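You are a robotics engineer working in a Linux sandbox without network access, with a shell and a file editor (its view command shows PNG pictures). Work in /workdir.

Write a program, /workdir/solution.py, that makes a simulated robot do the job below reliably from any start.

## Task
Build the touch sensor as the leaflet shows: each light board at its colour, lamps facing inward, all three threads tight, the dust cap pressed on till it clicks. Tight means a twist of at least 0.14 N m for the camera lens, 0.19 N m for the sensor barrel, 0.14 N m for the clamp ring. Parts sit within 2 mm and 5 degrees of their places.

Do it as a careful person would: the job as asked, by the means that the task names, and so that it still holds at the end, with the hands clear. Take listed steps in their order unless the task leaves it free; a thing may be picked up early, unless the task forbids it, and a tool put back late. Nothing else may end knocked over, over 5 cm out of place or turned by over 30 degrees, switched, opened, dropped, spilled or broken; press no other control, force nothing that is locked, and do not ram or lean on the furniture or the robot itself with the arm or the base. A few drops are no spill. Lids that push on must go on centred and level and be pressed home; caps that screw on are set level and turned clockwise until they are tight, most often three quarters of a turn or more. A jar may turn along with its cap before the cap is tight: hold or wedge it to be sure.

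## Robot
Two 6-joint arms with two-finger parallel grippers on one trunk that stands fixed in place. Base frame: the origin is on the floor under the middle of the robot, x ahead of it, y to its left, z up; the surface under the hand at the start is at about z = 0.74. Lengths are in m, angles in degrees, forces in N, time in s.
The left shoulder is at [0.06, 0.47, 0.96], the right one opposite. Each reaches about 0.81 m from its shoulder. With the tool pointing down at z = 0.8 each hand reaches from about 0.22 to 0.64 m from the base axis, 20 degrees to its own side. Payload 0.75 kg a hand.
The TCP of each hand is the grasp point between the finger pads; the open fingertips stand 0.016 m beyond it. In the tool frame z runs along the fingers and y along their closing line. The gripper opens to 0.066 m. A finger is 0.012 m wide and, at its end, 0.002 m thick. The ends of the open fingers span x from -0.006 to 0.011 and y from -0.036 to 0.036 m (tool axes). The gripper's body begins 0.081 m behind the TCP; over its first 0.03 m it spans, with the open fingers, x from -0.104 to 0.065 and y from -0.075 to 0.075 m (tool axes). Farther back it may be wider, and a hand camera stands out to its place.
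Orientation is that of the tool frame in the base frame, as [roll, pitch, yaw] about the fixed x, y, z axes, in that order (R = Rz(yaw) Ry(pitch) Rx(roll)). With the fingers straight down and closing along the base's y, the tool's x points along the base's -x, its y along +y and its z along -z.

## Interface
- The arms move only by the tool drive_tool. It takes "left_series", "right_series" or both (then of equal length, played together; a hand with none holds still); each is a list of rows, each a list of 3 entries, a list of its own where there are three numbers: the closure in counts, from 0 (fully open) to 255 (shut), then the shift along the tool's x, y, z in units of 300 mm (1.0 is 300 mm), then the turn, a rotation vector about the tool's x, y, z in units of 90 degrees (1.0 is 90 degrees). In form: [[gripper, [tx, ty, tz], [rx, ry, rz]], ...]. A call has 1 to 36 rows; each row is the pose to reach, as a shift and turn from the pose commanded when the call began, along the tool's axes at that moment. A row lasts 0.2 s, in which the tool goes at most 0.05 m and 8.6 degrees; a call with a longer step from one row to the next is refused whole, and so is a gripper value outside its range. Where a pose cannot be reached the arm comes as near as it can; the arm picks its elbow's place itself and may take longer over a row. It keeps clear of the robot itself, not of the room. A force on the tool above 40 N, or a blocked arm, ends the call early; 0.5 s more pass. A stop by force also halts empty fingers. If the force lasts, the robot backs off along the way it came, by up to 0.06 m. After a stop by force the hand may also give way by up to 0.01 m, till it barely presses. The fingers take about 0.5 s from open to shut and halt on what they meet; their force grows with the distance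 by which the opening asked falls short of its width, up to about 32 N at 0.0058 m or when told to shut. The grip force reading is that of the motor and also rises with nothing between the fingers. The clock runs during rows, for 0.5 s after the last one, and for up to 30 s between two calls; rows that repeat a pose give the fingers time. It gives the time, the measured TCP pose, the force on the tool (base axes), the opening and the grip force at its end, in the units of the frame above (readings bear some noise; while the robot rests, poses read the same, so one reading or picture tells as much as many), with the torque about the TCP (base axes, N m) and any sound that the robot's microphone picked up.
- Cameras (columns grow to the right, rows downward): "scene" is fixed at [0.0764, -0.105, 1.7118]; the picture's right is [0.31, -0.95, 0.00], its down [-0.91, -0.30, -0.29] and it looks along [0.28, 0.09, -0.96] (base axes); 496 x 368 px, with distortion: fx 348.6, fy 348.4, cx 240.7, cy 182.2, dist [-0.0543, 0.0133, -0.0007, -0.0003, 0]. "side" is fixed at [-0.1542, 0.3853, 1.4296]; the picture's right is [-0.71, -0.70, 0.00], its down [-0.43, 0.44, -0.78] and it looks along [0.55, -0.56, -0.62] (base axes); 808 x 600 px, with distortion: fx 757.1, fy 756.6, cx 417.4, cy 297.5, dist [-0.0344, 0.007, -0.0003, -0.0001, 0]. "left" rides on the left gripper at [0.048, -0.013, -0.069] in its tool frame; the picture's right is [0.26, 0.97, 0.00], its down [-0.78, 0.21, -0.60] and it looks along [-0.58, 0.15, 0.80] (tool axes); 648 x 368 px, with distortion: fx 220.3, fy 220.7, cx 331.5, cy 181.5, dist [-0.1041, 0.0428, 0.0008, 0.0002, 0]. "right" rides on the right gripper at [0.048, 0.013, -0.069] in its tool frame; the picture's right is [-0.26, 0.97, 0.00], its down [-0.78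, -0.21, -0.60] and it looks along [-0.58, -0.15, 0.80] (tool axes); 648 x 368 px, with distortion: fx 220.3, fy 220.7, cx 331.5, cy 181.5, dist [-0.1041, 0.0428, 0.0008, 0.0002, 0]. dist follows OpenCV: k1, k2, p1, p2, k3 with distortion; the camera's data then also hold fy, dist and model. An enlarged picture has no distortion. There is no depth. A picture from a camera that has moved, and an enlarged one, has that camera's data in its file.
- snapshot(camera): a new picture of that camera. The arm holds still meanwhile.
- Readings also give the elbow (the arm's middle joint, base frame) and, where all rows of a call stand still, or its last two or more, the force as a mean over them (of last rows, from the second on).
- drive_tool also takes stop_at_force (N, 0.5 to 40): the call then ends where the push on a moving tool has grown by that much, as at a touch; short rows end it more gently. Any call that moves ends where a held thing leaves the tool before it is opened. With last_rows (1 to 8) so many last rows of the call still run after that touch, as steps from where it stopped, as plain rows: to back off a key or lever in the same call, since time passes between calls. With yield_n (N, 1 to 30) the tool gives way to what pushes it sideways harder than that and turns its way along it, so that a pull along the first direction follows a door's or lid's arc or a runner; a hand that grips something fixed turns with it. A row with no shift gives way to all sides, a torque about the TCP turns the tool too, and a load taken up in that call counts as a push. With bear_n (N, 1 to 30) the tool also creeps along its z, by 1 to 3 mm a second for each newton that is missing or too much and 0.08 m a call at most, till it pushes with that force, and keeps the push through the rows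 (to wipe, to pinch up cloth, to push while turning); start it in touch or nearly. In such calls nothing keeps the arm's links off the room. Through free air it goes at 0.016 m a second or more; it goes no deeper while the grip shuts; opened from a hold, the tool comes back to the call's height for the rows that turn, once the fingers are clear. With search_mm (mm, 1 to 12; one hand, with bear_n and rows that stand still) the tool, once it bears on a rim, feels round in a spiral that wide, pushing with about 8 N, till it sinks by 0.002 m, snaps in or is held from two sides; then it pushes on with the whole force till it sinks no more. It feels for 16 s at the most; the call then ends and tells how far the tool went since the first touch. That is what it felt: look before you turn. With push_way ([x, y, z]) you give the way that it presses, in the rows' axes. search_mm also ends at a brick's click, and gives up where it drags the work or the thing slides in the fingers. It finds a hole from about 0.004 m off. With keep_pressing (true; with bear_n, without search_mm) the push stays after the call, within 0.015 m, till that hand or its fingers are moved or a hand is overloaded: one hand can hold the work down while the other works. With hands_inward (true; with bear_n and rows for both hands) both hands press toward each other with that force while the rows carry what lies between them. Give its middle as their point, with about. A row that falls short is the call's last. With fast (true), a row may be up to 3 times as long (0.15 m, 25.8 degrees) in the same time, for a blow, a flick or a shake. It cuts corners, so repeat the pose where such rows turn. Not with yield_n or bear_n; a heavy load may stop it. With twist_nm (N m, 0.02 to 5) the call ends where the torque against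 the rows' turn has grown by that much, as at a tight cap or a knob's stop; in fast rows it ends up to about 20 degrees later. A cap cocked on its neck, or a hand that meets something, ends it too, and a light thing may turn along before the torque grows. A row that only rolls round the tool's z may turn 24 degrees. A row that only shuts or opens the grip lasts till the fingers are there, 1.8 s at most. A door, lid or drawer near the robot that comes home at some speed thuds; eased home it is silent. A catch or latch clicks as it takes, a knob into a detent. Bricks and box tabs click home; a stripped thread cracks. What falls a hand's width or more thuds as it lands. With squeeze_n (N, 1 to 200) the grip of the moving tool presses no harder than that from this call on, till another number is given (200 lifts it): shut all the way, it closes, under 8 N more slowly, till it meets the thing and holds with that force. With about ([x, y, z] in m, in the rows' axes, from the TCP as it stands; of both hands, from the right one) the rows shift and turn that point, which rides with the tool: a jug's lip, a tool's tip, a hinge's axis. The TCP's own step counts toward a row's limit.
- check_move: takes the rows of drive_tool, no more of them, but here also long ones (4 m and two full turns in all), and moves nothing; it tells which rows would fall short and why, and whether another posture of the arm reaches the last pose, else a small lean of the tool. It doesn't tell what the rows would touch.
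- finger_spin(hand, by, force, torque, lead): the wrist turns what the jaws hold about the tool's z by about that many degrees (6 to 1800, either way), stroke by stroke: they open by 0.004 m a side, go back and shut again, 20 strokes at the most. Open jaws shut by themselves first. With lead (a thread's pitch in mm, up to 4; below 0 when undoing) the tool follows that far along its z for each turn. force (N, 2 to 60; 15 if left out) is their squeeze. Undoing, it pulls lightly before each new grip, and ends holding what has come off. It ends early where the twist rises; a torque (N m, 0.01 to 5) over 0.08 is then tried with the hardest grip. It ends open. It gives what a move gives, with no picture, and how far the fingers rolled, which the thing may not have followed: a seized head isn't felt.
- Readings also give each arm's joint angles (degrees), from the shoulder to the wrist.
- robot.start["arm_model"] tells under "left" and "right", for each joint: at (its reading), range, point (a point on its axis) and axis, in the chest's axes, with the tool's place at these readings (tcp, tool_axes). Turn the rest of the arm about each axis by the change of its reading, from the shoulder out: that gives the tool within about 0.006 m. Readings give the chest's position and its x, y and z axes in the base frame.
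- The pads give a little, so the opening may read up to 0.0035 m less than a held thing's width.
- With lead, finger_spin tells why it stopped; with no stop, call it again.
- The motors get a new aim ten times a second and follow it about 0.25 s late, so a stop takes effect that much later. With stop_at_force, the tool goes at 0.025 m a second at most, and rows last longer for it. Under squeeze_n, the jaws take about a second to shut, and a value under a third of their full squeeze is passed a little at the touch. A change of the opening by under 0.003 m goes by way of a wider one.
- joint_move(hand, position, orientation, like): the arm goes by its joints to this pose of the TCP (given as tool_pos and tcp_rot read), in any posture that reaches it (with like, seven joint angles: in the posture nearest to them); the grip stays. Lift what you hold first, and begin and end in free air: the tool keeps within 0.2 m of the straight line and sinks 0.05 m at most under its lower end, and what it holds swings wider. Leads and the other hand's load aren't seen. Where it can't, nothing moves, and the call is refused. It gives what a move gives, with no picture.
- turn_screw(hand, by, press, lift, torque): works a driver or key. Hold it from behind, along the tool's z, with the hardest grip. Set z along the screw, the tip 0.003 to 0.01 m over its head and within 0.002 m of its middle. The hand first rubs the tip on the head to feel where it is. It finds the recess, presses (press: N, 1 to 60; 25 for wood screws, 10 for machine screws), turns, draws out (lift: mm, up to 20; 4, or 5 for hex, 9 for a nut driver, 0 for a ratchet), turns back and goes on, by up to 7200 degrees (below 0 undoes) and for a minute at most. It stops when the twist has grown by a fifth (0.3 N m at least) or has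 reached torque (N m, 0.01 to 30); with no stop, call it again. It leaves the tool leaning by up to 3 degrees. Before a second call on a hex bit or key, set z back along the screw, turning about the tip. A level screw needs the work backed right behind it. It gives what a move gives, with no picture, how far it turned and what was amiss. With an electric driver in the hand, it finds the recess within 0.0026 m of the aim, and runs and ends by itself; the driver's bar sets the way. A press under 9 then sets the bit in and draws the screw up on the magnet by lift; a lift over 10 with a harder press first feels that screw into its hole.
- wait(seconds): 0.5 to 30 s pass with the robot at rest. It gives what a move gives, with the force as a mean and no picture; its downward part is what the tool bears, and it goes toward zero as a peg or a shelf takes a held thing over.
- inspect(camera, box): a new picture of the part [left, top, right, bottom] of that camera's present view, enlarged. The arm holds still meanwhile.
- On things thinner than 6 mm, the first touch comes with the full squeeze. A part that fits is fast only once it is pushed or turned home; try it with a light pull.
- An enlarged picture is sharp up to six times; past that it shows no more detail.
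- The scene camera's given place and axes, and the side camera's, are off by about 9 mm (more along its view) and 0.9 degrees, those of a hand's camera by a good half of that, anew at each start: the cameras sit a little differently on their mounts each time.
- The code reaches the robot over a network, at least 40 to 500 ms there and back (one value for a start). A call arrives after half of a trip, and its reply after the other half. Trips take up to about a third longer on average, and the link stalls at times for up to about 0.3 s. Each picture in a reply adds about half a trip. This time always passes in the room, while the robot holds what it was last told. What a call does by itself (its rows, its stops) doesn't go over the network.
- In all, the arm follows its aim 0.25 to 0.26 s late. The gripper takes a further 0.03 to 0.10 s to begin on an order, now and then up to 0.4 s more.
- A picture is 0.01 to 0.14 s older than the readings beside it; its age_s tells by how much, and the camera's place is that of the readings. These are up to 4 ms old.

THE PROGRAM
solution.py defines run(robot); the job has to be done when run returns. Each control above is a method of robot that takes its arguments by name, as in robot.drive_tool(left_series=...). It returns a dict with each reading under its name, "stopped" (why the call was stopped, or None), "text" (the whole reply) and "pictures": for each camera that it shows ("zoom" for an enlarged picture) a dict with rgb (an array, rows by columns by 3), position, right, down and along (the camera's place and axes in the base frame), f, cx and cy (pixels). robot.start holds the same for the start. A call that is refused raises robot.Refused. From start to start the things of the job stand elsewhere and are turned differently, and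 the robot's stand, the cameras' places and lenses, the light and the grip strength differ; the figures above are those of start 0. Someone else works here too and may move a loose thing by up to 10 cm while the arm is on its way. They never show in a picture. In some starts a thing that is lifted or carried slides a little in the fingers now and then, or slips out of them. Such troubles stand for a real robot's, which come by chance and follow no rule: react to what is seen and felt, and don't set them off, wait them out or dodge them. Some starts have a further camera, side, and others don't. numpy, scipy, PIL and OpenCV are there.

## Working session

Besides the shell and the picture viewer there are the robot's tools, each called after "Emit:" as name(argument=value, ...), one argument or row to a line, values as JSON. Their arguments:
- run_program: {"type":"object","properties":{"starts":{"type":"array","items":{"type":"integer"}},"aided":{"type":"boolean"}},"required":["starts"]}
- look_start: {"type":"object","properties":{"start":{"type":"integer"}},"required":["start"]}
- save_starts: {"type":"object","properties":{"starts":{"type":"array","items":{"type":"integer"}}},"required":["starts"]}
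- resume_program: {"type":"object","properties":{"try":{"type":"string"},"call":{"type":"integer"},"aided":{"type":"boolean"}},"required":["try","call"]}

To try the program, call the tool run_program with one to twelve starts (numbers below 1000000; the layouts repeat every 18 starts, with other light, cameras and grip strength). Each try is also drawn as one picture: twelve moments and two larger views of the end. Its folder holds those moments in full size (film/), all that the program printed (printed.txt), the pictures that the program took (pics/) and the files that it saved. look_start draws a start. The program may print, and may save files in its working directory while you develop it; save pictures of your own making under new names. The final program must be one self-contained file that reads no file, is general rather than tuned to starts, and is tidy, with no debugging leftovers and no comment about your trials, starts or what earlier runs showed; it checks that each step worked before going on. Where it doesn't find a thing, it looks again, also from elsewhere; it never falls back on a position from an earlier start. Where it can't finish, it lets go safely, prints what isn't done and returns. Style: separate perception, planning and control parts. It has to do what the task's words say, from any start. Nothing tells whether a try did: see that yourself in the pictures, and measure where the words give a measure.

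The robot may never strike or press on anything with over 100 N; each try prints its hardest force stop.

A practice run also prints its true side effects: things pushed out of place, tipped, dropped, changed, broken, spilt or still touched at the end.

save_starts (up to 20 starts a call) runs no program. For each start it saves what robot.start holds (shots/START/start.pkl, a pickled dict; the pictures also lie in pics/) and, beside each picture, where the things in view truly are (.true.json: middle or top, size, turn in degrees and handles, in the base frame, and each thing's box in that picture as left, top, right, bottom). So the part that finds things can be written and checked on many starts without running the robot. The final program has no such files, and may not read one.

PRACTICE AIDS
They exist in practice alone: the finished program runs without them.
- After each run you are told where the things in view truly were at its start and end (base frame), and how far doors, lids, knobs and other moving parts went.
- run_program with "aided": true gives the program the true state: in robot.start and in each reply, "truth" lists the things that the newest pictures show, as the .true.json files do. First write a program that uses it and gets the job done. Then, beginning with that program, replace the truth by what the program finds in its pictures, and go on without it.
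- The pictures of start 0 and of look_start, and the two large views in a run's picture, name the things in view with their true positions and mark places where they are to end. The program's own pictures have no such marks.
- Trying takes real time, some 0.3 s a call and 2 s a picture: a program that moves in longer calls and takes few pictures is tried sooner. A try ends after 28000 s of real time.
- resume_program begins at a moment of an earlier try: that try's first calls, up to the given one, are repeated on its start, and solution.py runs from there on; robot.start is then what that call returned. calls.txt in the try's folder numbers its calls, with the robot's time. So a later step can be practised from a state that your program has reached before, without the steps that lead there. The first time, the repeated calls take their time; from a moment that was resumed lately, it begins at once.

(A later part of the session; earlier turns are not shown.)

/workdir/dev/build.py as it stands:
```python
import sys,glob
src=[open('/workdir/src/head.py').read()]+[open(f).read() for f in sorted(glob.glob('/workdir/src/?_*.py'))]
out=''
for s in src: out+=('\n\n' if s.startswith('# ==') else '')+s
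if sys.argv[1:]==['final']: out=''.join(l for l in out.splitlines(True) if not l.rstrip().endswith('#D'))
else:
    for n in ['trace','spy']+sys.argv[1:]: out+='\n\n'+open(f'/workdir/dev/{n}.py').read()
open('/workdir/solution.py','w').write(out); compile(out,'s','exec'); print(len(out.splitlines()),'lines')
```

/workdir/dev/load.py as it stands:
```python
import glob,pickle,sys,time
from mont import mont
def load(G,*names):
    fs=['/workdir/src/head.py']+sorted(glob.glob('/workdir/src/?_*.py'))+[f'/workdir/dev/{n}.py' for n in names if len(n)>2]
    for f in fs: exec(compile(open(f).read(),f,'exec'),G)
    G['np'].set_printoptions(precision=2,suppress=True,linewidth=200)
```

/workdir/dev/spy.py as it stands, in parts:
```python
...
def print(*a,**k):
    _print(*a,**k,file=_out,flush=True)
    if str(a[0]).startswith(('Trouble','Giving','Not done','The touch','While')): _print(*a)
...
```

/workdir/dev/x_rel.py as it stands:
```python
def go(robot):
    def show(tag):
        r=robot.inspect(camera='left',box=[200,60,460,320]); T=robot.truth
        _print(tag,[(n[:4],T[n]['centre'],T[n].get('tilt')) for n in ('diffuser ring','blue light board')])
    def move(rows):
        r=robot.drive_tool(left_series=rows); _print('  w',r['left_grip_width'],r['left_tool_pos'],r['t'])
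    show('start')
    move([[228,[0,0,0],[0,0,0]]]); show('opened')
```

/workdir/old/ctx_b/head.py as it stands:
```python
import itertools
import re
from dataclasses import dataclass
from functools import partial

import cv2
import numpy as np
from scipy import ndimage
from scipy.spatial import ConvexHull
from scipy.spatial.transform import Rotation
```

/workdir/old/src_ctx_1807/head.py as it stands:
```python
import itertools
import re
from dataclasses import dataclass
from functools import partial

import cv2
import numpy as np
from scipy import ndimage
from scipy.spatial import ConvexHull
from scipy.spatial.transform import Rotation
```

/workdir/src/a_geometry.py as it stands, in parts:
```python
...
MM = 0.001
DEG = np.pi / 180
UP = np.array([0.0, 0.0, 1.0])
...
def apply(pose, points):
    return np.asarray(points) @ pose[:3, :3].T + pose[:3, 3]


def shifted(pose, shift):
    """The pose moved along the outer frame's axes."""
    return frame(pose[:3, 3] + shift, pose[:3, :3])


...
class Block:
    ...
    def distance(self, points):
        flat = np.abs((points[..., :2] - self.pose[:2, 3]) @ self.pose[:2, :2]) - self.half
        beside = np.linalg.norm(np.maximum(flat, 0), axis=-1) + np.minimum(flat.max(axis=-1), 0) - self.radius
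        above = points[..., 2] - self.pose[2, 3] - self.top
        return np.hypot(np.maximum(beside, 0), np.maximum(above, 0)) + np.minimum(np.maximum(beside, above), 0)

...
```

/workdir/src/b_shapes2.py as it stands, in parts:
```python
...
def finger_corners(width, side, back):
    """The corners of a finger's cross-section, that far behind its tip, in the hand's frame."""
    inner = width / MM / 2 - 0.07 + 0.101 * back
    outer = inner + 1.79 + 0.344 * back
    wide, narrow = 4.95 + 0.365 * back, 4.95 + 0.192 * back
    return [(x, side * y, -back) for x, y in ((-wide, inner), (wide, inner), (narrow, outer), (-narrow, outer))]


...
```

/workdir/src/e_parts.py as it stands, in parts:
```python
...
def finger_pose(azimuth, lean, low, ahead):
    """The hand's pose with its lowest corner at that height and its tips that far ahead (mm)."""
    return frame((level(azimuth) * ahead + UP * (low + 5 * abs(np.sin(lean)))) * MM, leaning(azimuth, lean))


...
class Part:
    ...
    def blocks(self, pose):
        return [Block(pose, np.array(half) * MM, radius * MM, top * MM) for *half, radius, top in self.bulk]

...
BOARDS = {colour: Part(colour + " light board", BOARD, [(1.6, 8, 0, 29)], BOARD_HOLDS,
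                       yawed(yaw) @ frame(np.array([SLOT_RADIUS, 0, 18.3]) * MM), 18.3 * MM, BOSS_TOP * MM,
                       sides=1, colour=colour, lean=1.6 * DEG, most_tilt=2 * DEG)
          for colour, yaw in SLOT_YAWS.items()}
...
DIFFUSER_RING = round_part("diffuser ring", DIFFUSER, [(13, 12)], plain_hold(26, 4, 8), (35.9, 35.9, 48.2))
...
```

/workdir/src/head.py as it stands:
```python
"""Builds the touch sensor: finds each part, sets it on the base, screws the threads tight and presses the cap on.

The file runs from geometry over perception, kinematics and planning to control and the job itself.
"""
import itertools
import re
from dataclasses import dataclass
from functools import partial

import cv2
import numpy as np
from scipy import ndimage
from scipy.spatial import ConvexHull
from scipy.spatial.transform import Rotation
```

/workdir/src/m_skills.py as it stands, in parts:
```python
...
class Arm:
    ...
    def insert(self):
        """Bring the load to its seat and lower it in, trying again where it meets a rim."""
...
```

```bash
cd /workdir && cat > /tmp/s.py <<'E'
import sys; sys.path.insert(0,'/workdir/dev')
from load import *
load(globals())
B=BOARDS['blue']; blk=DIFFUSER_RING.blocks(DIFFUSER_RING.seat)[0]
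for az,lean,ah in((-90,-25,3.5),(-90,-20,3.5),(90,25,-2),(-90,-30,5)):
  pose=shifted(B.seat@finger_pose(az*DEG,lean*DEG,25.2,ah),UP*4*MM)
  out=[]
  for w in (3.1,5,7,10,14,20):
    pts=[]
    for side in (1,-1):
      for back in np.arange(0,15,.5):
        c=np.array(finger_corners(w*MM,side,back))
        for a,b in zip(c,np.roll(c,1,0)): pts+=list(np.linspace(a,b,12))
    P=apply(pose,np.array(pts)*MM); d=blk.distance(P); out.append('%g: %.1f'%(w,d.min()/MM))
  print(az,lean,out,P[d.argmin()]/MM)
E
python3 /tmp/s.py; sed -i 's/move(\[\[228,/move([[220,/' dev/x_rel.py; python3 dev/build.py x_rel
```

```text
-90 -25 ['3.1: 2.3', '5: 1.6', '7: 0.9', '10: 0.0', '14: -0.4', '20: -0.4'] [-10.7   -2.56  47.52]
-90 -20 ['3.1: 2.1', '5: 1.4', '7: 0.7', '10: 0.0', '14: -0.4', '20: -0.4'] [-10.84  -2.48  47.52]
90 25 ['3.1: 1.9', '5: 1.2', '7: 0.4', '10: -0.4', '14: -0.4', '20: -0.4'] [-9.4  -3.31 47.52]
-90 -30 ['3.1: 2.9', '5: 2.2', '7: 1.5', '10: 0.6', '14: -0.2', '20: -0.4'] [-11.83  -1.91  47.53]
2316 lines
```

Emit:
resume_program(
  try="050_start44",
  call=279,
  aided=true,
)

```text
start 44: the program ran to its end; ended at 624 s after 3 calls; force stops 0; side effects: none; picture: runs/053_start44/film.png
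truly, at the start (base frame, m): camera module middle [0.35, -0.057, 0.751], turned 165.0 degrees; diffuser ring middle [0.586, -0.026, 0.746], turned 165.0 degrees; red light board middle [0.392, 0.102, 0.76], turned -90.0 degrees; green light board middle [0.392, 0.198, 0.76], turned -90.0 degrees; blue light board middle [0.392, 0.15, 0.76], turned -90.0 degrees; clear window middle [0.383, 0.044, 0.746], turned -87.0 degrees; gel dome middle [0.369, -0.238, 0.749], turned 180.0 degrees; camera lens middle [0.474, -0.229, 0.746], turned -177.0 degrees; sensor barrel middle [0.406, -0.152, 0.761], turned -76.0 degrees; clamp ring middle [0.55, 0.099, 0.749], turned -60.0 degrees; dust cap middle [0.521, -0.161, 0.749], turned 170.0 degrees; white cloth tray middle [0.558, -0.425, 0.757], turned -90.0 degrees
truly, at the end (base frame, m): camera module middle [0.5, 0.0, 0.771], turned 90.0 degrees; diffuser ring middle [0.504, 0.001, 0.783], turned 149.0 degrees; red light board middle [0.392, 0.102, 0.76], turned -90.0 degrees; green light board middle [0.392, 0.198, 0.76], turned -90.0 degrees; blue light board middle [0.489, -0.015, 0.773], turned 149.0 degrees; clear window middle [0.383, 0.044, 0.746], turned -87.0 degrees; gel dome middle [0.369, -0.238, 0.749], turned 180.0 degrees; camera lens middle [0.503, 0.001, 0.784], turned -28.0 degrees; sensor barrel middle [0.406, -0.152, 0.761], turned -76.0 degrees; clamp ring middle [0.55, 0.099, 0.749], turned -60.0 degrees; dust cap middle [0.521, -0.161, 0.749], turned 170.0 degrees; sensor leaflet middle [0.766, 0.021, 0.873], turned -90.0 degrees; tennis ball middle [0.573, 0.255, 0.777], turned -90.0 degrees; orange plug middle [0.494, 0.358, 0.746], turned -90.0 degrees; white cloth tray middle [0.558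, -0.425, 0.757], turned -90.0 degrees; orange lead middle [0.396, 0.4, 0.743]
start [('diff', [0.497, 0.001, 0.782], 0), ('blue', [0.489, -0.014, 0.776], 1)]
  w 0.0094 [0.4774, -0.0075, 0.8015] 622.8
opened [('diff', [0.504, 0.001, 0.783], 15), ('blue', [0.489, -0.015, 0.773], 0)]
real 5 s, cpu 0 s, sim 623 s, 3 calls
```

```bash
cd /workdir; ls; wc -l src/*; ls runs | tail -30; cat dev/x_rel.py; cat dev/x_keep.py
```

```text
dev
old
pics
runs
shots
solution.py
src
start0
v
   140 src/a_geometry.py
   119 src/b_shapes.py
    83 src/b_shapes2.py
   167 src/c_vision.py
   191 src/c_vision2.py
   179 src/d_kinematics.py
   157 src/e_parts.py
   181 src/f_bench.py
   186 src/h_planning.py
    14 src/head.py
   220 src/k_control.py
   389 src/m_skills.py
   190 src/n_job.py
  2216 total
046_start26
047_start26
048_start30
049_start30
050_start36
050_start37
050_start39
050_start40
050_start42
050_start43
050_start44
050_start45
050_start46
050_start47
050_start48
050_start50
051_start54
051_start55
051_start56
051_start58
051_start60
051_start62
051_start63
051_start64
051_start67
051_start69
051_start70
051_start71
052_start44
053_start44
def go(robot):
    def show(tag):
        r=robot.inspect(camera='left',box=[200,60,460,320]); T=robot.truth
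        _print(tag,[(n[:4],T[n]['centre'],T[n].get('tilt')) for n in ('diffuser ring','blue light board')])
    def move(rows):
        r=robot.drive_tool(left_series=rows); _print('  w',r['left_grip_width'],r['left_tool_pos'],r['t'])
    show('start')
    move([[220,[0,0,0],[0,0,0]]]); show('opened')
def find_keep(robot,runs,what):
    p0=np.array(robot.start['left_tool_pos'])
    for r in runs:
        n=[int(l.split()[-1]) for l in open(f'/workdir/runs/{r}/out.txt') if l.startswith('KEEP '+what)][0]
        L=pickle.load(open(f'/workdir/runs/{r}/log.pkl','rb'))
        e=[e for e in L if e['tag']=='call' and e['n']<=n and 'left_tool_pos' in e['r']][-1]['r']
        if abs(e['t']-robot.start['t'])<8 and norm(np.array(e['left_tool_pos'])-p0)<.002: return restore(robot,f'/workdir/runs/{r}/keep_{n}.pkl')
```

```bash
cd /workdir; cat src/n_job.py
```

```text
# ======================================================================
# The job
# ======================================================================
MOST_TRIES = 8


class Job:
    """Builds the sensor in the leaflet's order, with one arm at work and the other parked."""

    def __init__(self, robot):
        self.robot = robot
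        self.bench = Bench()
        self.arms = {side: Arm(robot, side, self.bench) for side in ("left", "right")}
        self.in_use = None
        self.failed_picks = {part: [] for part in PARTS}
        self.screwings = {}
        self.steps = [("find the base", self.prepare)]
        for part in PARTS:
            if part is SENSOR_BARREL:
                self.steps.append(("check the light boards", self.check_boards))
            self.steps.append((f"place the {part.name}", partial(self.place, part)))
            if part in BOARDS.values():
                self.steps.append((f"check the {DIFFUSER_RING.name} beside the {part.name}", self.check_diffuser))
            if part.thread:
                self.steps.append((f"tighten the {part.name}", partial(self.tighten, part)))
        self.steps.append((f"press the {DUST_CAP.name} on", partial(self.press, DUST_CAP)))
        self.steps.append(("take the hands clear", partial(self.use, None)))

    def use(self, side):
        if side != self.in_use:
            if self.in_use:
                self.arms[self.in_use].park()
            if side:
                self.arms[side].wake()
        self.in_use = side
        return self.arms.get(side)

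    def reaches(self, without):
        return {side: arm.reach(without) for side, arm in self.arms.items()}

    def overviews(self):
        yield Overview(table_tiles(self.robot, "scene"))
        for number in range(2):
            for arm in self.arms.values():
                yield arm.overview(arm.lookouts[number])

    def survey(self, part):
        """Look the table over with both arms away, from more places till the part is found; tells whether it is."""
        self.use(None)
        self.bench.forget_loose_things()
        for overview in self.overviews():
            self.bench.take_in(overview)
            if part in self.bench.places:
                return True
        return False

    def prepare(self):
        """Park both arms, find the base and calibrate each arm on it."""
        self.use(None)
        for arm in self.arms.values():
            arm.hand.swing(arm.parking)
        self.survey(PARTS[0])
        if self.bench.to_robot is None:
            raise Trouble("the base is not found")
        for side in self.arms:
            self.use(side).calibrate()

    def is_seated(self, part, height, most_rise=1.8 * MM):
        """Look at a part's seat with the arm in use, or else with the nearer one."""
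        nearer = min(self.arms, key=lambda side: norm(self.arms[side].hand.model.shoulder))
        swings = (None,) * bool(self.in_use) + (-40, 40, 0)
        self.bench.places.setdefault(part, part.seated_at(height))
        return self.use(self.in_use or nearer).finds_seated(part, height, most_rise, swings)

    def place(self, part):
        if part not in self.bench.places and not self.survey(part):
            if self.is_seated(part, part.rest):
                return
            if part not in self.bench.places:
                raise Trouble(f"the {part.name} is not found")
        transfer = best_transfer(self.reaches(part), part, self.bench.places[part], self.failed_picks[part])
        print("PLACE", part.name, describe(transfer, part), "t %.0f" % self.robot.t)  #D
        self.failed_picks[part].append(transfer.pick)
        if transfer.cost > NO_WAY:
            self.bench.missed(part)
            raise Trouble(f"no hand can take the {part.name} to its place")
        arm = self.use(transfer.side)
        arm.pick(part, transfer)
        self.screwings.pop(part, None)
        for each in self.arms.values():
            each.hand.snaps = 0
        arm.insert()
        if part.thread:
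            arm.start_thread()
        if part.lean:
            arm.set_lean()
        arm.let_go()
        if not self.is_seated(part, part.rest):
            raise Trouble(f"the {part.name} is not on its seat")

    def check_diffuser(self):
        """Look at the diffuser ring, which a finger may tip along with the camera module, and push it upright."""
        ring = DIFFUSER_RING
        if self.is_seated(ring, ring.rest):
            return
        if ring in self.bench.places:
            side, start, goal = best_nudge(self.reaches(ring), ring, self.bench.places[ring])
            print("NUDGE", side, dm(difference(start, np.eye(4))))  #D
            self.use(side).nudge(start, goal)
        raise Trouble(f"the {ring.name} is not seen upright")

    def check_boards(self):
        """Look at all the boards again, since setting one may tip another, and set anew those that lean."""
        for _ in range(len(BOARDS) + 1):
            if self.in_use:
                self.arms[self.in_use].look_down(UP * 47 * MM, 0)
            leaning = next((board for board in BOARDS.values() if not self.is_seated(board, board.rest)), None)
            if leaning is None:
                return self.check_diffuser()
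            self.place(leaning)
        raise Trouble("the light boards do not stay upright")

    def tighten(self, part):
        if part not in self.bench.places or (part in self.screwings
                                             and not self.is_seated(part, self.screwings[part].height, 3.5 * MM)):
            self.place(part)
        if part not in self.screwings:
            turning = best_turning(self.reaches(part), part, self.in_use)
            if turning is None:
                raise Trouble(f"no hand can turn the {part.name}")
            self.screwings[part] = Screwing(self.arms[turning.side], part, turning)
            print("SCREW", part.name, turning.side, "lean %.0f sweep %.0f" % (np.arcsin(-turning.grip[2, 0]) / DEG, turning.sweep / DEG), "t %.0f" % self.robot.t)  #D
        self.use(self.screwings[part].turning.side)
        self.screwings[part].run()
        if not self.is_seated(part, part.seat[2, 3]):
            raise Trouble(f"the {part.name} is not down on its seat")

    @property
    def snapped(self):
        """Whether a snap was heard since the last part was picked up."""
        return any(arm.hand.snaps for arm in self.arms.values())

    def press(self, part):
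        """Press a part home; one that has caught short of home is first taken off and set anew."""
        if self.snapped or not self.is_seated(part, part.rest):
            self.place(part)
        side, pose = best_press(self.reaches(part), apply(self.bench.places[part], UP * part.height))
        print("PRESS", side, "t %.0f" % self.robot.t)  #D
        self.use(side).press(pose)
        if not (self.snapped and self.is_seated(part, part.seat[2, 3], 0.8 * MM)):
            raise Trouble(f"the {part.name} has not clicked home")

    def free_hand(self):
        if self.in_use:
            self.arms[self.in_use].put_back()

    def attempt(self, step, tries=MOST_TRIES):
        """Do a step, freeing the hand and beginning anew after each trouble; tells whether it is done."""
        for number in range(tries):
            try:
                if number:
                    self.free_hand()
                step()
                return True
            except (Trouble, self.robot.Refused) as trouble:
                print(f"Trouble: {trouble}.")
        return False

    def build(self):
        """Take the steps in turn till one fails; gives the names of those that are not done."""
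        while self.steps:
            keep(self)  #D
            if not self.attempt(self.steps[0][1]):
                break
            self.steps.pop(0)
        return [name for name, _ in self.steps]

    def give_up(self):
        if self.attempt(self.free_hand, 2):
            self.attempt(partial(self.use, None), 2)


def run(robot):
    job = Job(robot)
    undone = job.build()
    if undone:
        job.give_up()
        print("Not done:", "; ".join(undone) + ".")
    else:
        print("The touch sensor is built.")
```

```bash
cd /workdir; cat src/m_skills.py
```

```text
# ======================================================================
# Control: skills of one arm
# ======================================================================
PICK_SQUEEZE = 20
FIRST_TURN = 30 * DEG


class Trouble(Exception):
    """A step did not work; another try may."""


class Arm:
    """One arm with its hand, its camera and what it carries."""

    def __init__(self, robot, side, bench):
        self.hand = Hand(robot, side)
        self.eye = Eye(self.hand, bench)
        self.bench = bench
        self.load = None
        outward = 1 if side == "left" else -1
        self.parking = frame((0.3, 0.6 * outward, 1.02), leaning(20 * DEG * outward, 0))
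        self.lookouts = [frame((0.38, y * outward, 1.0), leaning(0, -15 * DEG)) for y in (0.1, 0.25)]

    def reach(self, without=None):
        return Reach(self.hand.model, self.bench.obstacles(without))

    def check_load(self):
        if self.load and self.hand.width < 0.55 * self.load.transfer.hold.width:
            part, self.load = self.load.part, None
            raise Trouble(f"the {part.name} is not in the fingers")

    def travel(self, goal):
        hand = self.hand
        for _ in range(3):
            if hand.usual_play is not None:
                hand.glide([shifted(hand.pose, UP * max(0.02, 0.1 - hand.pose[2, 3]))])
                hand.swing(hand.chain.pose(hand.angles - hand.usual_play.mean(axis=0)))
            width = hand.width if self.load else FULL_OPENING
            stopped = hand.sweep(self.reach().route(hand.pose, goal, width, self.load))
            print("  travel#%d" % hand.robot.n, hand.side, dm(difference(hand.pose, goal)), f1(hand.angles / DEG))  #D
            self.check_load()
            if not stopped:
                return
        raise Trouble("the arm is stopped on its way: " + stopped)

    def wake(self):
        """Order the parked arm anew, since a stop of the other arm resets its orders too."""
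        self.hand.swing(self.parking)

    def park(self):
        self.travel(self.hand.model.robot_pose @ self.parking @ FINGERTIPS)

    def overview(self, lookout):
        """The table as this hand's camera sees it from a pose in the robot's frame."""
        self.hand.swing(lookout)
        view = enlarged(self.hand.robot, self.hand.side)
        if self.hand.model:
            view.pose = self.bench.to_robot @ self.hand.model.camera(self.hand.angles)
        self.hand.swing(self.parking)
        return Overview([view])

    def calibrate(self):
        """Learn where the hand and its camera truly are, from views of the base and of the fingers."""
        hand = self.hand
        hand.model = ArmModel(hand.chain, hand.robot.start, inverse(self.bench.to_robot))
        sightings = 0
        for number, view in enumerate(STUDY_VIEWS * 2):
            pose = self.reach().viewpoint(UP * 15 * MM, *view)
            if number == 0:
                self.travel(pose)
            else:
                hand.glide([pose])
            sightings += self.eye.study_base()
            if sightings == len(STUDY_VIEWS):
                break
        for width in (40 * MM, 20 * MM):
            hand.grip(width)
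            self.eye.study_fingers()
        print(hand.side, "errors", f1(hand.model.errors / np.r_[[DEG] * 6, [MM] * 3, [DEG] * 3, [MM] * 3, [DEG] * 3]))  #D
        if sightings < 5:
            raise Trouble(f"the {hand.side} hand's camera does not make out the base")

    def locate(self, part):
        """Measure a loose part's pose from where the hand is, first roughly and then closely."""
        pose = self.bench.places[part]
        for doubt in (3 * MM + 0.012 * norm(pose[:2, 3]), 1 * MM):
            pose = self.eye.standing(part, pose, doubt)
            if pose is None:
                self.bench.missed(part)
                raise Trouble(f"the {part.name} is not where it was")
            self.bench.places[part] = pose
        return pose

    def reach_down(self, goal, rise):
        """Bring the open fingers down to a pose from that far above it."""
        self.hand.glide([shifted(goal, UP * 0.7 * rise), shifted(goal, UP * 4 * MM)], pace=6 * MM)
        self.hand.line_up(shifted(goal, UP * 4 * MM))
        if self.hand.lower(goal) > 2 * MM:
            raise Trouble("the fingers are held up on their way down")

    def pick(self, part, transfer):
        hand, hold = self.hand, transfer.hold
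        grip = inverse(self.bench.places[part]) @ transfer.pick
        rise = part.height - grip[2, 3] + 20 * MM
        hand.closure = 0
        self.travel(shifted(transfer.pick, UP * rise))
        place = self.bench.places[part] if on_base(self.bench.places[part]) else self.locate(part)
        hand.grip(hold.opening(FINGER_GAP))
        self.reach_down(place @ grip, rise)
        print("  at grip", dm(difference(inverse(place) @ hand.pose, grip)))  #D
        hand.grip(0, squeeze_n=PICK_SQUEEZE)
        print("  gripped %.1f" % (hand.width / MM), hand.reading[hand.side + "_gripper_force"])  #D
        if abs(hand.width - hold.width) > 1.5 * MM + 0.06 * hold.width:
            if on_base(place):
                self.bench.missed(part)
            raise Trouble(f"the fingers did not close on the {part.name}")
        held = inverse(hand.pose) @ place
        held[1, 3] -= apply(held, UP * grip[2, 3])[1]
        self.load = Load(part, held, transfer, self.bench.places.pop(part))
        hand.glide([shifted(hand.pose, UP * 22 * MM)], pace=5 * MM)
        self.check_load()

    def holding_at(self, height, aside=np.zeros(3)):
        """The hand's pose that has the load over its seat, with its foot at that height."""
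        load = self.load
        pose = load.part.turned_like(load.part.seated_at(height), load.transfer.place @ load.held)
        return pitched(shifted(pose, aside), load.part.lean) @ inverse(load.held)

    @property
    def load_pose(self):
        return self.hand.pose @ self.load.held

    def gauge_load(self):
        """Measure how the load lies in the fingers."""
        self.check_load()
        held = self.eye.in_fingers(self.load)
        if held is not None:
            self.load.held = held
        return held is not None

    def sink_to(self, heights, pace, aside):
        """Lower the load through these heights; tells whether it came near the last one."""
        self.hand.glide([self.holding_at(height, aside) for height in heights], pace=pace)
        self.check_load()
        print("   sunk#%d to %.1f" % (self.hand.robot.n, heights[-1] / MM), dm(difference(self.hand.pose @ self.load.held, self.holding_at(0) @ self.load.held)))  #D
        return self.load_pose[2, 3] < heights[-1] + 4 * MM

    def enter(self, depth, aside):
        """Feed the load through its mouth and down to that depth; tells whether it got there upright."""
        hand, mouth = self.hand, self.load.part.mouth
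        hand.line_up(self.holding_at(mouth + 4 * MM, aside))
        inside = max(mouth - 3.5 * MM, depth)
        print("   lined up#%d" % hand.robot.n, dm(difference(hand.pose, self.holding_at(mouth, aside))))  #D
        if hand.lower(self.holding_at(inside, aside)) > (mouth - inside) / 2:
            return False
        print("   inside#%d" % hand.robot.n, dm(difference(hand.pose, self.holding_at(inside))))  #D
        if self.load_pose[2, 3] > depth + 3 * MM:
            self.sink_to([depth + 1.5 * MM], 1.2 * MM, aside)
        if inside > depth and hand.lower(self.holding_at(depth)) > 2 * MM:
            return False
        if not self.load.part.guided:
            hand.line_up(self.holding_at(depth))
        self.gauge_load()
        print("   entered#%d" % hand.robot.n, dm(difference(hand.pose, self.holding_at(depth))))  #D
        return self.load_pose[2, 3] < depth + 3 * MM and tilt_of(self.load_pose) < self.load.part.lean + 4.5 * DEG

    def insert(self):
        """Bring the load to its seat and lower it in, trying again where it meets a rim."""
        hand, part = self.hand, self.load.part
        outward = unit(part.seat[:3, 3] * [1, 1, 0])
        top = max(block.pose[2, 3] + block.top for block in self.bench.blocks() if on_base(block.pose))
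        self.travel(self.holding_at(top + 20 * MM, outward * 2 * MM))
        hand.glide([self.holding_at(top + 10 * MM, outward * 2 * MM)], pace=5 * MM)
        self.eye.study_base(self.load)
        for attempt in range(10):
            if not self.gauge_load() and not self.gauge_load():
                raise Trouble(f"the {part.name} is not seen in the fingers")
            if not self.reach().reaches(self.holding_at(part.mouth)):
                raise Trouble(f"the {part.name} has swung too far in the fingers")
            aside = level(2.4 * attempt) * 0.7 * MM * (attempt > 1)
            past_others = (self.load_pose[2, 3] < top or top < part.mouth + 8 * MM
                           or self.sink_to([top + 4 * MM, top - 5 * MM], 3 * MM, aside + outward * 1.5 * MM))
            if (past_others and self.sink_to([part.mouth + 8 * MM, part.mouth + 4.5 * MM], 3 * MM, aside)
                    and self.enter(part.rest + self.load.transfer.drop, aside)):
                return
            hand.glide([self.holding_at(max(self.load_pose[2, 3], part.mouth) + 10 * MM)], pace=3 * MM)
        raise Trouble(f"the {part.name} does not go into its place")

    def set_lean(self):
        """Give a board that is in its slot the slight outward lean from which it settles upright."""
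        part = self.load.part
        for _ in range(3):
            miss = part.lean - rotation_vector((inverse(part.seat) @ self.load_pose)[:3, :3])[1]
            goal = pitched(self.load_pose, miss) @ inverse(self.load.held)
            print("   straighten", dm(difference(inverse(self.load.part.seat) @ self.load_pose, np.eye(4))))  #D
            if abs(miss) < 1.1 * DEG or not self.reach().reaches(goal):
                return
            self.hand.glide([goal], pace=1.2 * MM)
            if not self.gauge_load():
                return

    def withdraw(self, opening):
        """Open the fingers and lift them over whatever they held."""
        hand = self.hand
        if hand.closure == 255:
            hand.relax()
            hand.grip(opening)
        near = [block for block in self.bench.blocks() if block.distance(hand.pose[:3, 3]) < 0.03]
        top = max((block.pose[2, 3] + block.top for block in near), default=0)
        hand.glide([shifted(hand.pose, UP * max(top + 18 * MM - hand.pose[2, 3], 5 * MM))], pace=5 * MM)
        hand.grip(FULL_OPENING)

    def let_go(self):
        load = self.load
        self.bench.places[load.part] = shifted(self.load_pose, -UP * load.transfer.drop * on_base(self.load_pose))
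        self.load = None
        self.withdraw(load.transfer.hold.opening())

    def over_origin(self, height):
        return shifted(self.load.origin, UP * height) @ inverse(self.load.held)

    def put_back(self):
        """Free the hand: a load goes back to where it came from, which may be a slot."""
        hand = self.hand
        if self.load is None:
            self.withdraw(min(hand.width + 2 * FINGER_GAP, FULL_OPENING))
            return
        self.travel(self.over_origin(25 * MM))
        for _ in range(6):
            hand.glide([self.over_origin(18 * MM)], pace=3 * MM)
            self.gauge_load()
            hand.glide([self.over_origin(14 * MM)], pace=3 * MM)
            hand.line_up(self.over_origin(13 * MM))
            if hand.lower(self.over_origin(5 * MM)) < 2 * MM and hand.lower(self.over_origin(0)) < 3 * MM:
                break
        print("   put back", dm(difference(self.load_pose, self.load.origin)))  #D
        self.let_go()

    def look_down(self, target, swing):
        self.travel(self.reach().viewpoint(target, swing, 5, target[2] / MM + 30, 15))

    def finds_seated(self, part, height, most_rise, swings):
        """Tells whether a part stands on its seat at that height; where it seems not to, two views must agree."""
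        goal = part.turned_like(part.seated_at(height), self.bench.places[part])
        middle, verdicts = UP * part.height / 2, []
        for swing in swings:
            if swing is not None:
                self.look_down(UP * (height + part.height), swing)
            self.eye.study_base()
            pose = self.eye.seated(part, goal)
            if pose is not None:
                self.bench.places[part] = shifted(pose, UP * max(height - pose[2, 3], 0))
                print("  INSPECT", part.name, dm(difference(inverse(goal) @ pose, np.eye(4))), truth(self, part))  #D
                miss = apply(pose, middle) - apply(goal, middle)
                verdicts.append(norm(miss[:2]) < 2 * MM and abs(miss[2]) < most_rise and tilt_of(pose) < part.most_tilt)
                if verdicts == [True] or verdicts.count(verdicts[-1]) == 2:
                    break
        if not verdicts:
            self.bench.missed(part)
        return verdicts[-1:] == [True]

    def start_thread(self):
        """Give the load its first clockwise turn, so that its thread takes."""
        pose = self.holding_at(self.load.part.rest - 1 * MM)
        self.hand.glide([yawed(-angle) @ pose for angle in np.linspace(0, FIRST_TURN, 11)[1:]], pace=12 * MM)
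        self.check_load()

    def nudge(self, start, goal):
        """Come down with open fingers at the start, push sideways to the goal and go back."""
        above = shifted(start, UP * 25 * MM)
        self.travel(above)
        self.eye.study_base()
        self.reach_down(start, 25 * MM)
        self.hand.glide([goal], pace=1.5 * MM)
        print("   nudged", dm(difference(self.hand.pose, goal)))  #D
        self.hand.glide([start, above], pace=5 * MM)

    def press(self, pose):
        """Bear down with shut fingers at a pose in one steady push, and harder if nothing snaps."""
        hand = self.hand
        self.travel(shifted(pose, UP * 25 * MM))
        hand.grip(0, squeeze_n=PICK_SQUEEZE)
        self.reach_down(shifted(pose, UP * 5 * MM), 20 * MM)
        touch = hand.model.solve(pose, hand.angles)
        for force in (10, 13):
            stopped = hand.push(touch, force, 8)
            print("   push", force, dm(difference(hand.pose, pose)), f1(hand.reading[hand.side + "_wrist_force"]), said(hand))  #D
            if stopped or hand.snaps:
                break
        hand.push(touch, 0, 10)
        hand.glide([shifted(pose, UP * 25 * MM)], pace=5 * MM)
        hand.grip(FULL_OPENING)


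class Screwing:
    """Screws a part down in strokes. The grip is the clutch: it slips at a twist set by its squeeze."""

    FINAL_STROKE, RUN_UP = 45 * DEG, 6 * DEG
    PROOF_STEP, IDLE_STEPS, PROOF_STEPS = 1.5 * DEG, 3, 14

    def __init__(self, arm, part, turning):
        self.arm = arm
        self.hand = arm.hand
        self.part = part
        self.turning = turning
        self.angle = 0.0
        self.turned = FIRST_TURN

    @property
    def height(self):
        return np.interp(self.turned, [0, self.part.thread.turning], [self.part.rest, self.part.seat[2, 3]])

    def pose(self, angle, lift):
        return yawed(-angle, UP * (self.height + lift)) @ self.turning.grip

    def sweep_to(self, angle, lift):
        count = int(abs(angle - self.angle) / (4 * DEG)) + 1
        self.hand.glide([self.pose(a, lift) for a in np.linspace(self.angle, angle, count + 1)[1:]], pace=27 * MM)
        self.angle = angle

    def go_back(self, by):
        """Bring the open fingers beside the part, that far before the end of the sweep."""
        hand, start = self.hand, max(self.turning.sweep - by, 0)
        if start != self.angle:
            self.sweep_to(start, 2.5 * MM)
        if norm(difference(self.pose(start, 0), hand.pose)[:2]) > 1.5 * MM:
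            hand.line_up(self.pose(start, 2.5 * MM))
        if hand.lower(self.pose(start, 0)) > 1.5 * MM:
            raise Trouble(f"the fingers do not get down beside the {self.part.name}")
        print("   regrip", dm(difference(self.hand.pose, self.pose(start, 0))))  #D

    def check_grip(self):
        width = self.part.holds[0].width
        if abs(self.hand.width - width) > 3 * MM + 0.06 * width:
            raise Trouble(f"the fingers have lost the {self.part.name}")

    def grip(self, squeeze):
        self.hand.grip(0, squeeze_n=squeeze)
        self.check_grip()

    def release(self):
        self.check_grip()
        self.hand.relax()
        self.hand.grip(self.part.holds[0].opening())

    def stroke(self, by, squeeze):
        """Go back open, grip, turn on by that much and open again."""
        self.go_back(by)
        self.grip(squeeze)
        self.turned += self.turning.sweep - self.angle
        self.sweep_to(self.turning.sweep, -1 * MM)
        print("   stroke#%d %.0f twist %.2f w %.1f" % (self.hand.robot.n, self.turned / DEG, self.hand.twist, self.hand.width / MM), dm(difference(self.hand.pose, self.pose(self.angle, 0))), said(self.hand))  #D
        self.release()

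    def twists(self, count):
        """Wind the arm on in small steps and give the twist read after each."""
        for _ in range(count):
            self.hand.wind(self.PROOF_STEP)
            self.angle += self.PROOF_STEP
            print("   wound %.2f" % self.hand.twist, dm(difference(self.hand.pose, self.pose(self.angle, 0))))  #D
            yield self.hand.twist

    def is_tight(self):
        """Tells whether the part bears well over its twist; steps with open fingers show the joints' friction."""
        self.go_back(self.RUN_UP + (self.IDLE_STEPS + self.PROOF_STEPS) * self.PROOF_STEP)
        self.sweep_to(self.angle + self.RUN_UP, 0)
        friction = np.mean(list(self.twists(self.IDLE_STEPS)))
        self.grip(self.part.thread.proof_squeeze)
        tight = any(twist - friction > 1.35 * self.part.thread.torque for twist in self.twists(self.PROOF_STEPS))
        print("   PROOF", self.part.name, tight, "friction %.2f" % friction, "twist %.2f" % self.hand.twist)  #D
        self.release()
        return tight

    def run(self):
        thread, hold = self.part.thread, self.part.holds[0]
        rise = self.part.height - self.turning.grip[2, 3] + 18 * MM
        self.angle = 0.0
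        self.arm.travel(self.pose(0, rise))
        self.arm.eye.study_base()
        self.hand.grip(hold.opening())
        self.arm.reach_down(self.pose(0, 0), rise)
        while self.turned < thread.turning:
            self.stroke(thread.turning + self.FINAL_STROKE - self.turned, thread.running_squeeze)
        for _ in range(6):
            self.stroke(self.FINAL_STROKE, thread.final_squeeze)
            if self.is_tight():
                self.arm.withdraw(hold.opening())
                return
        raise Trouble(f"the {self.part.name} does not get tight")
```

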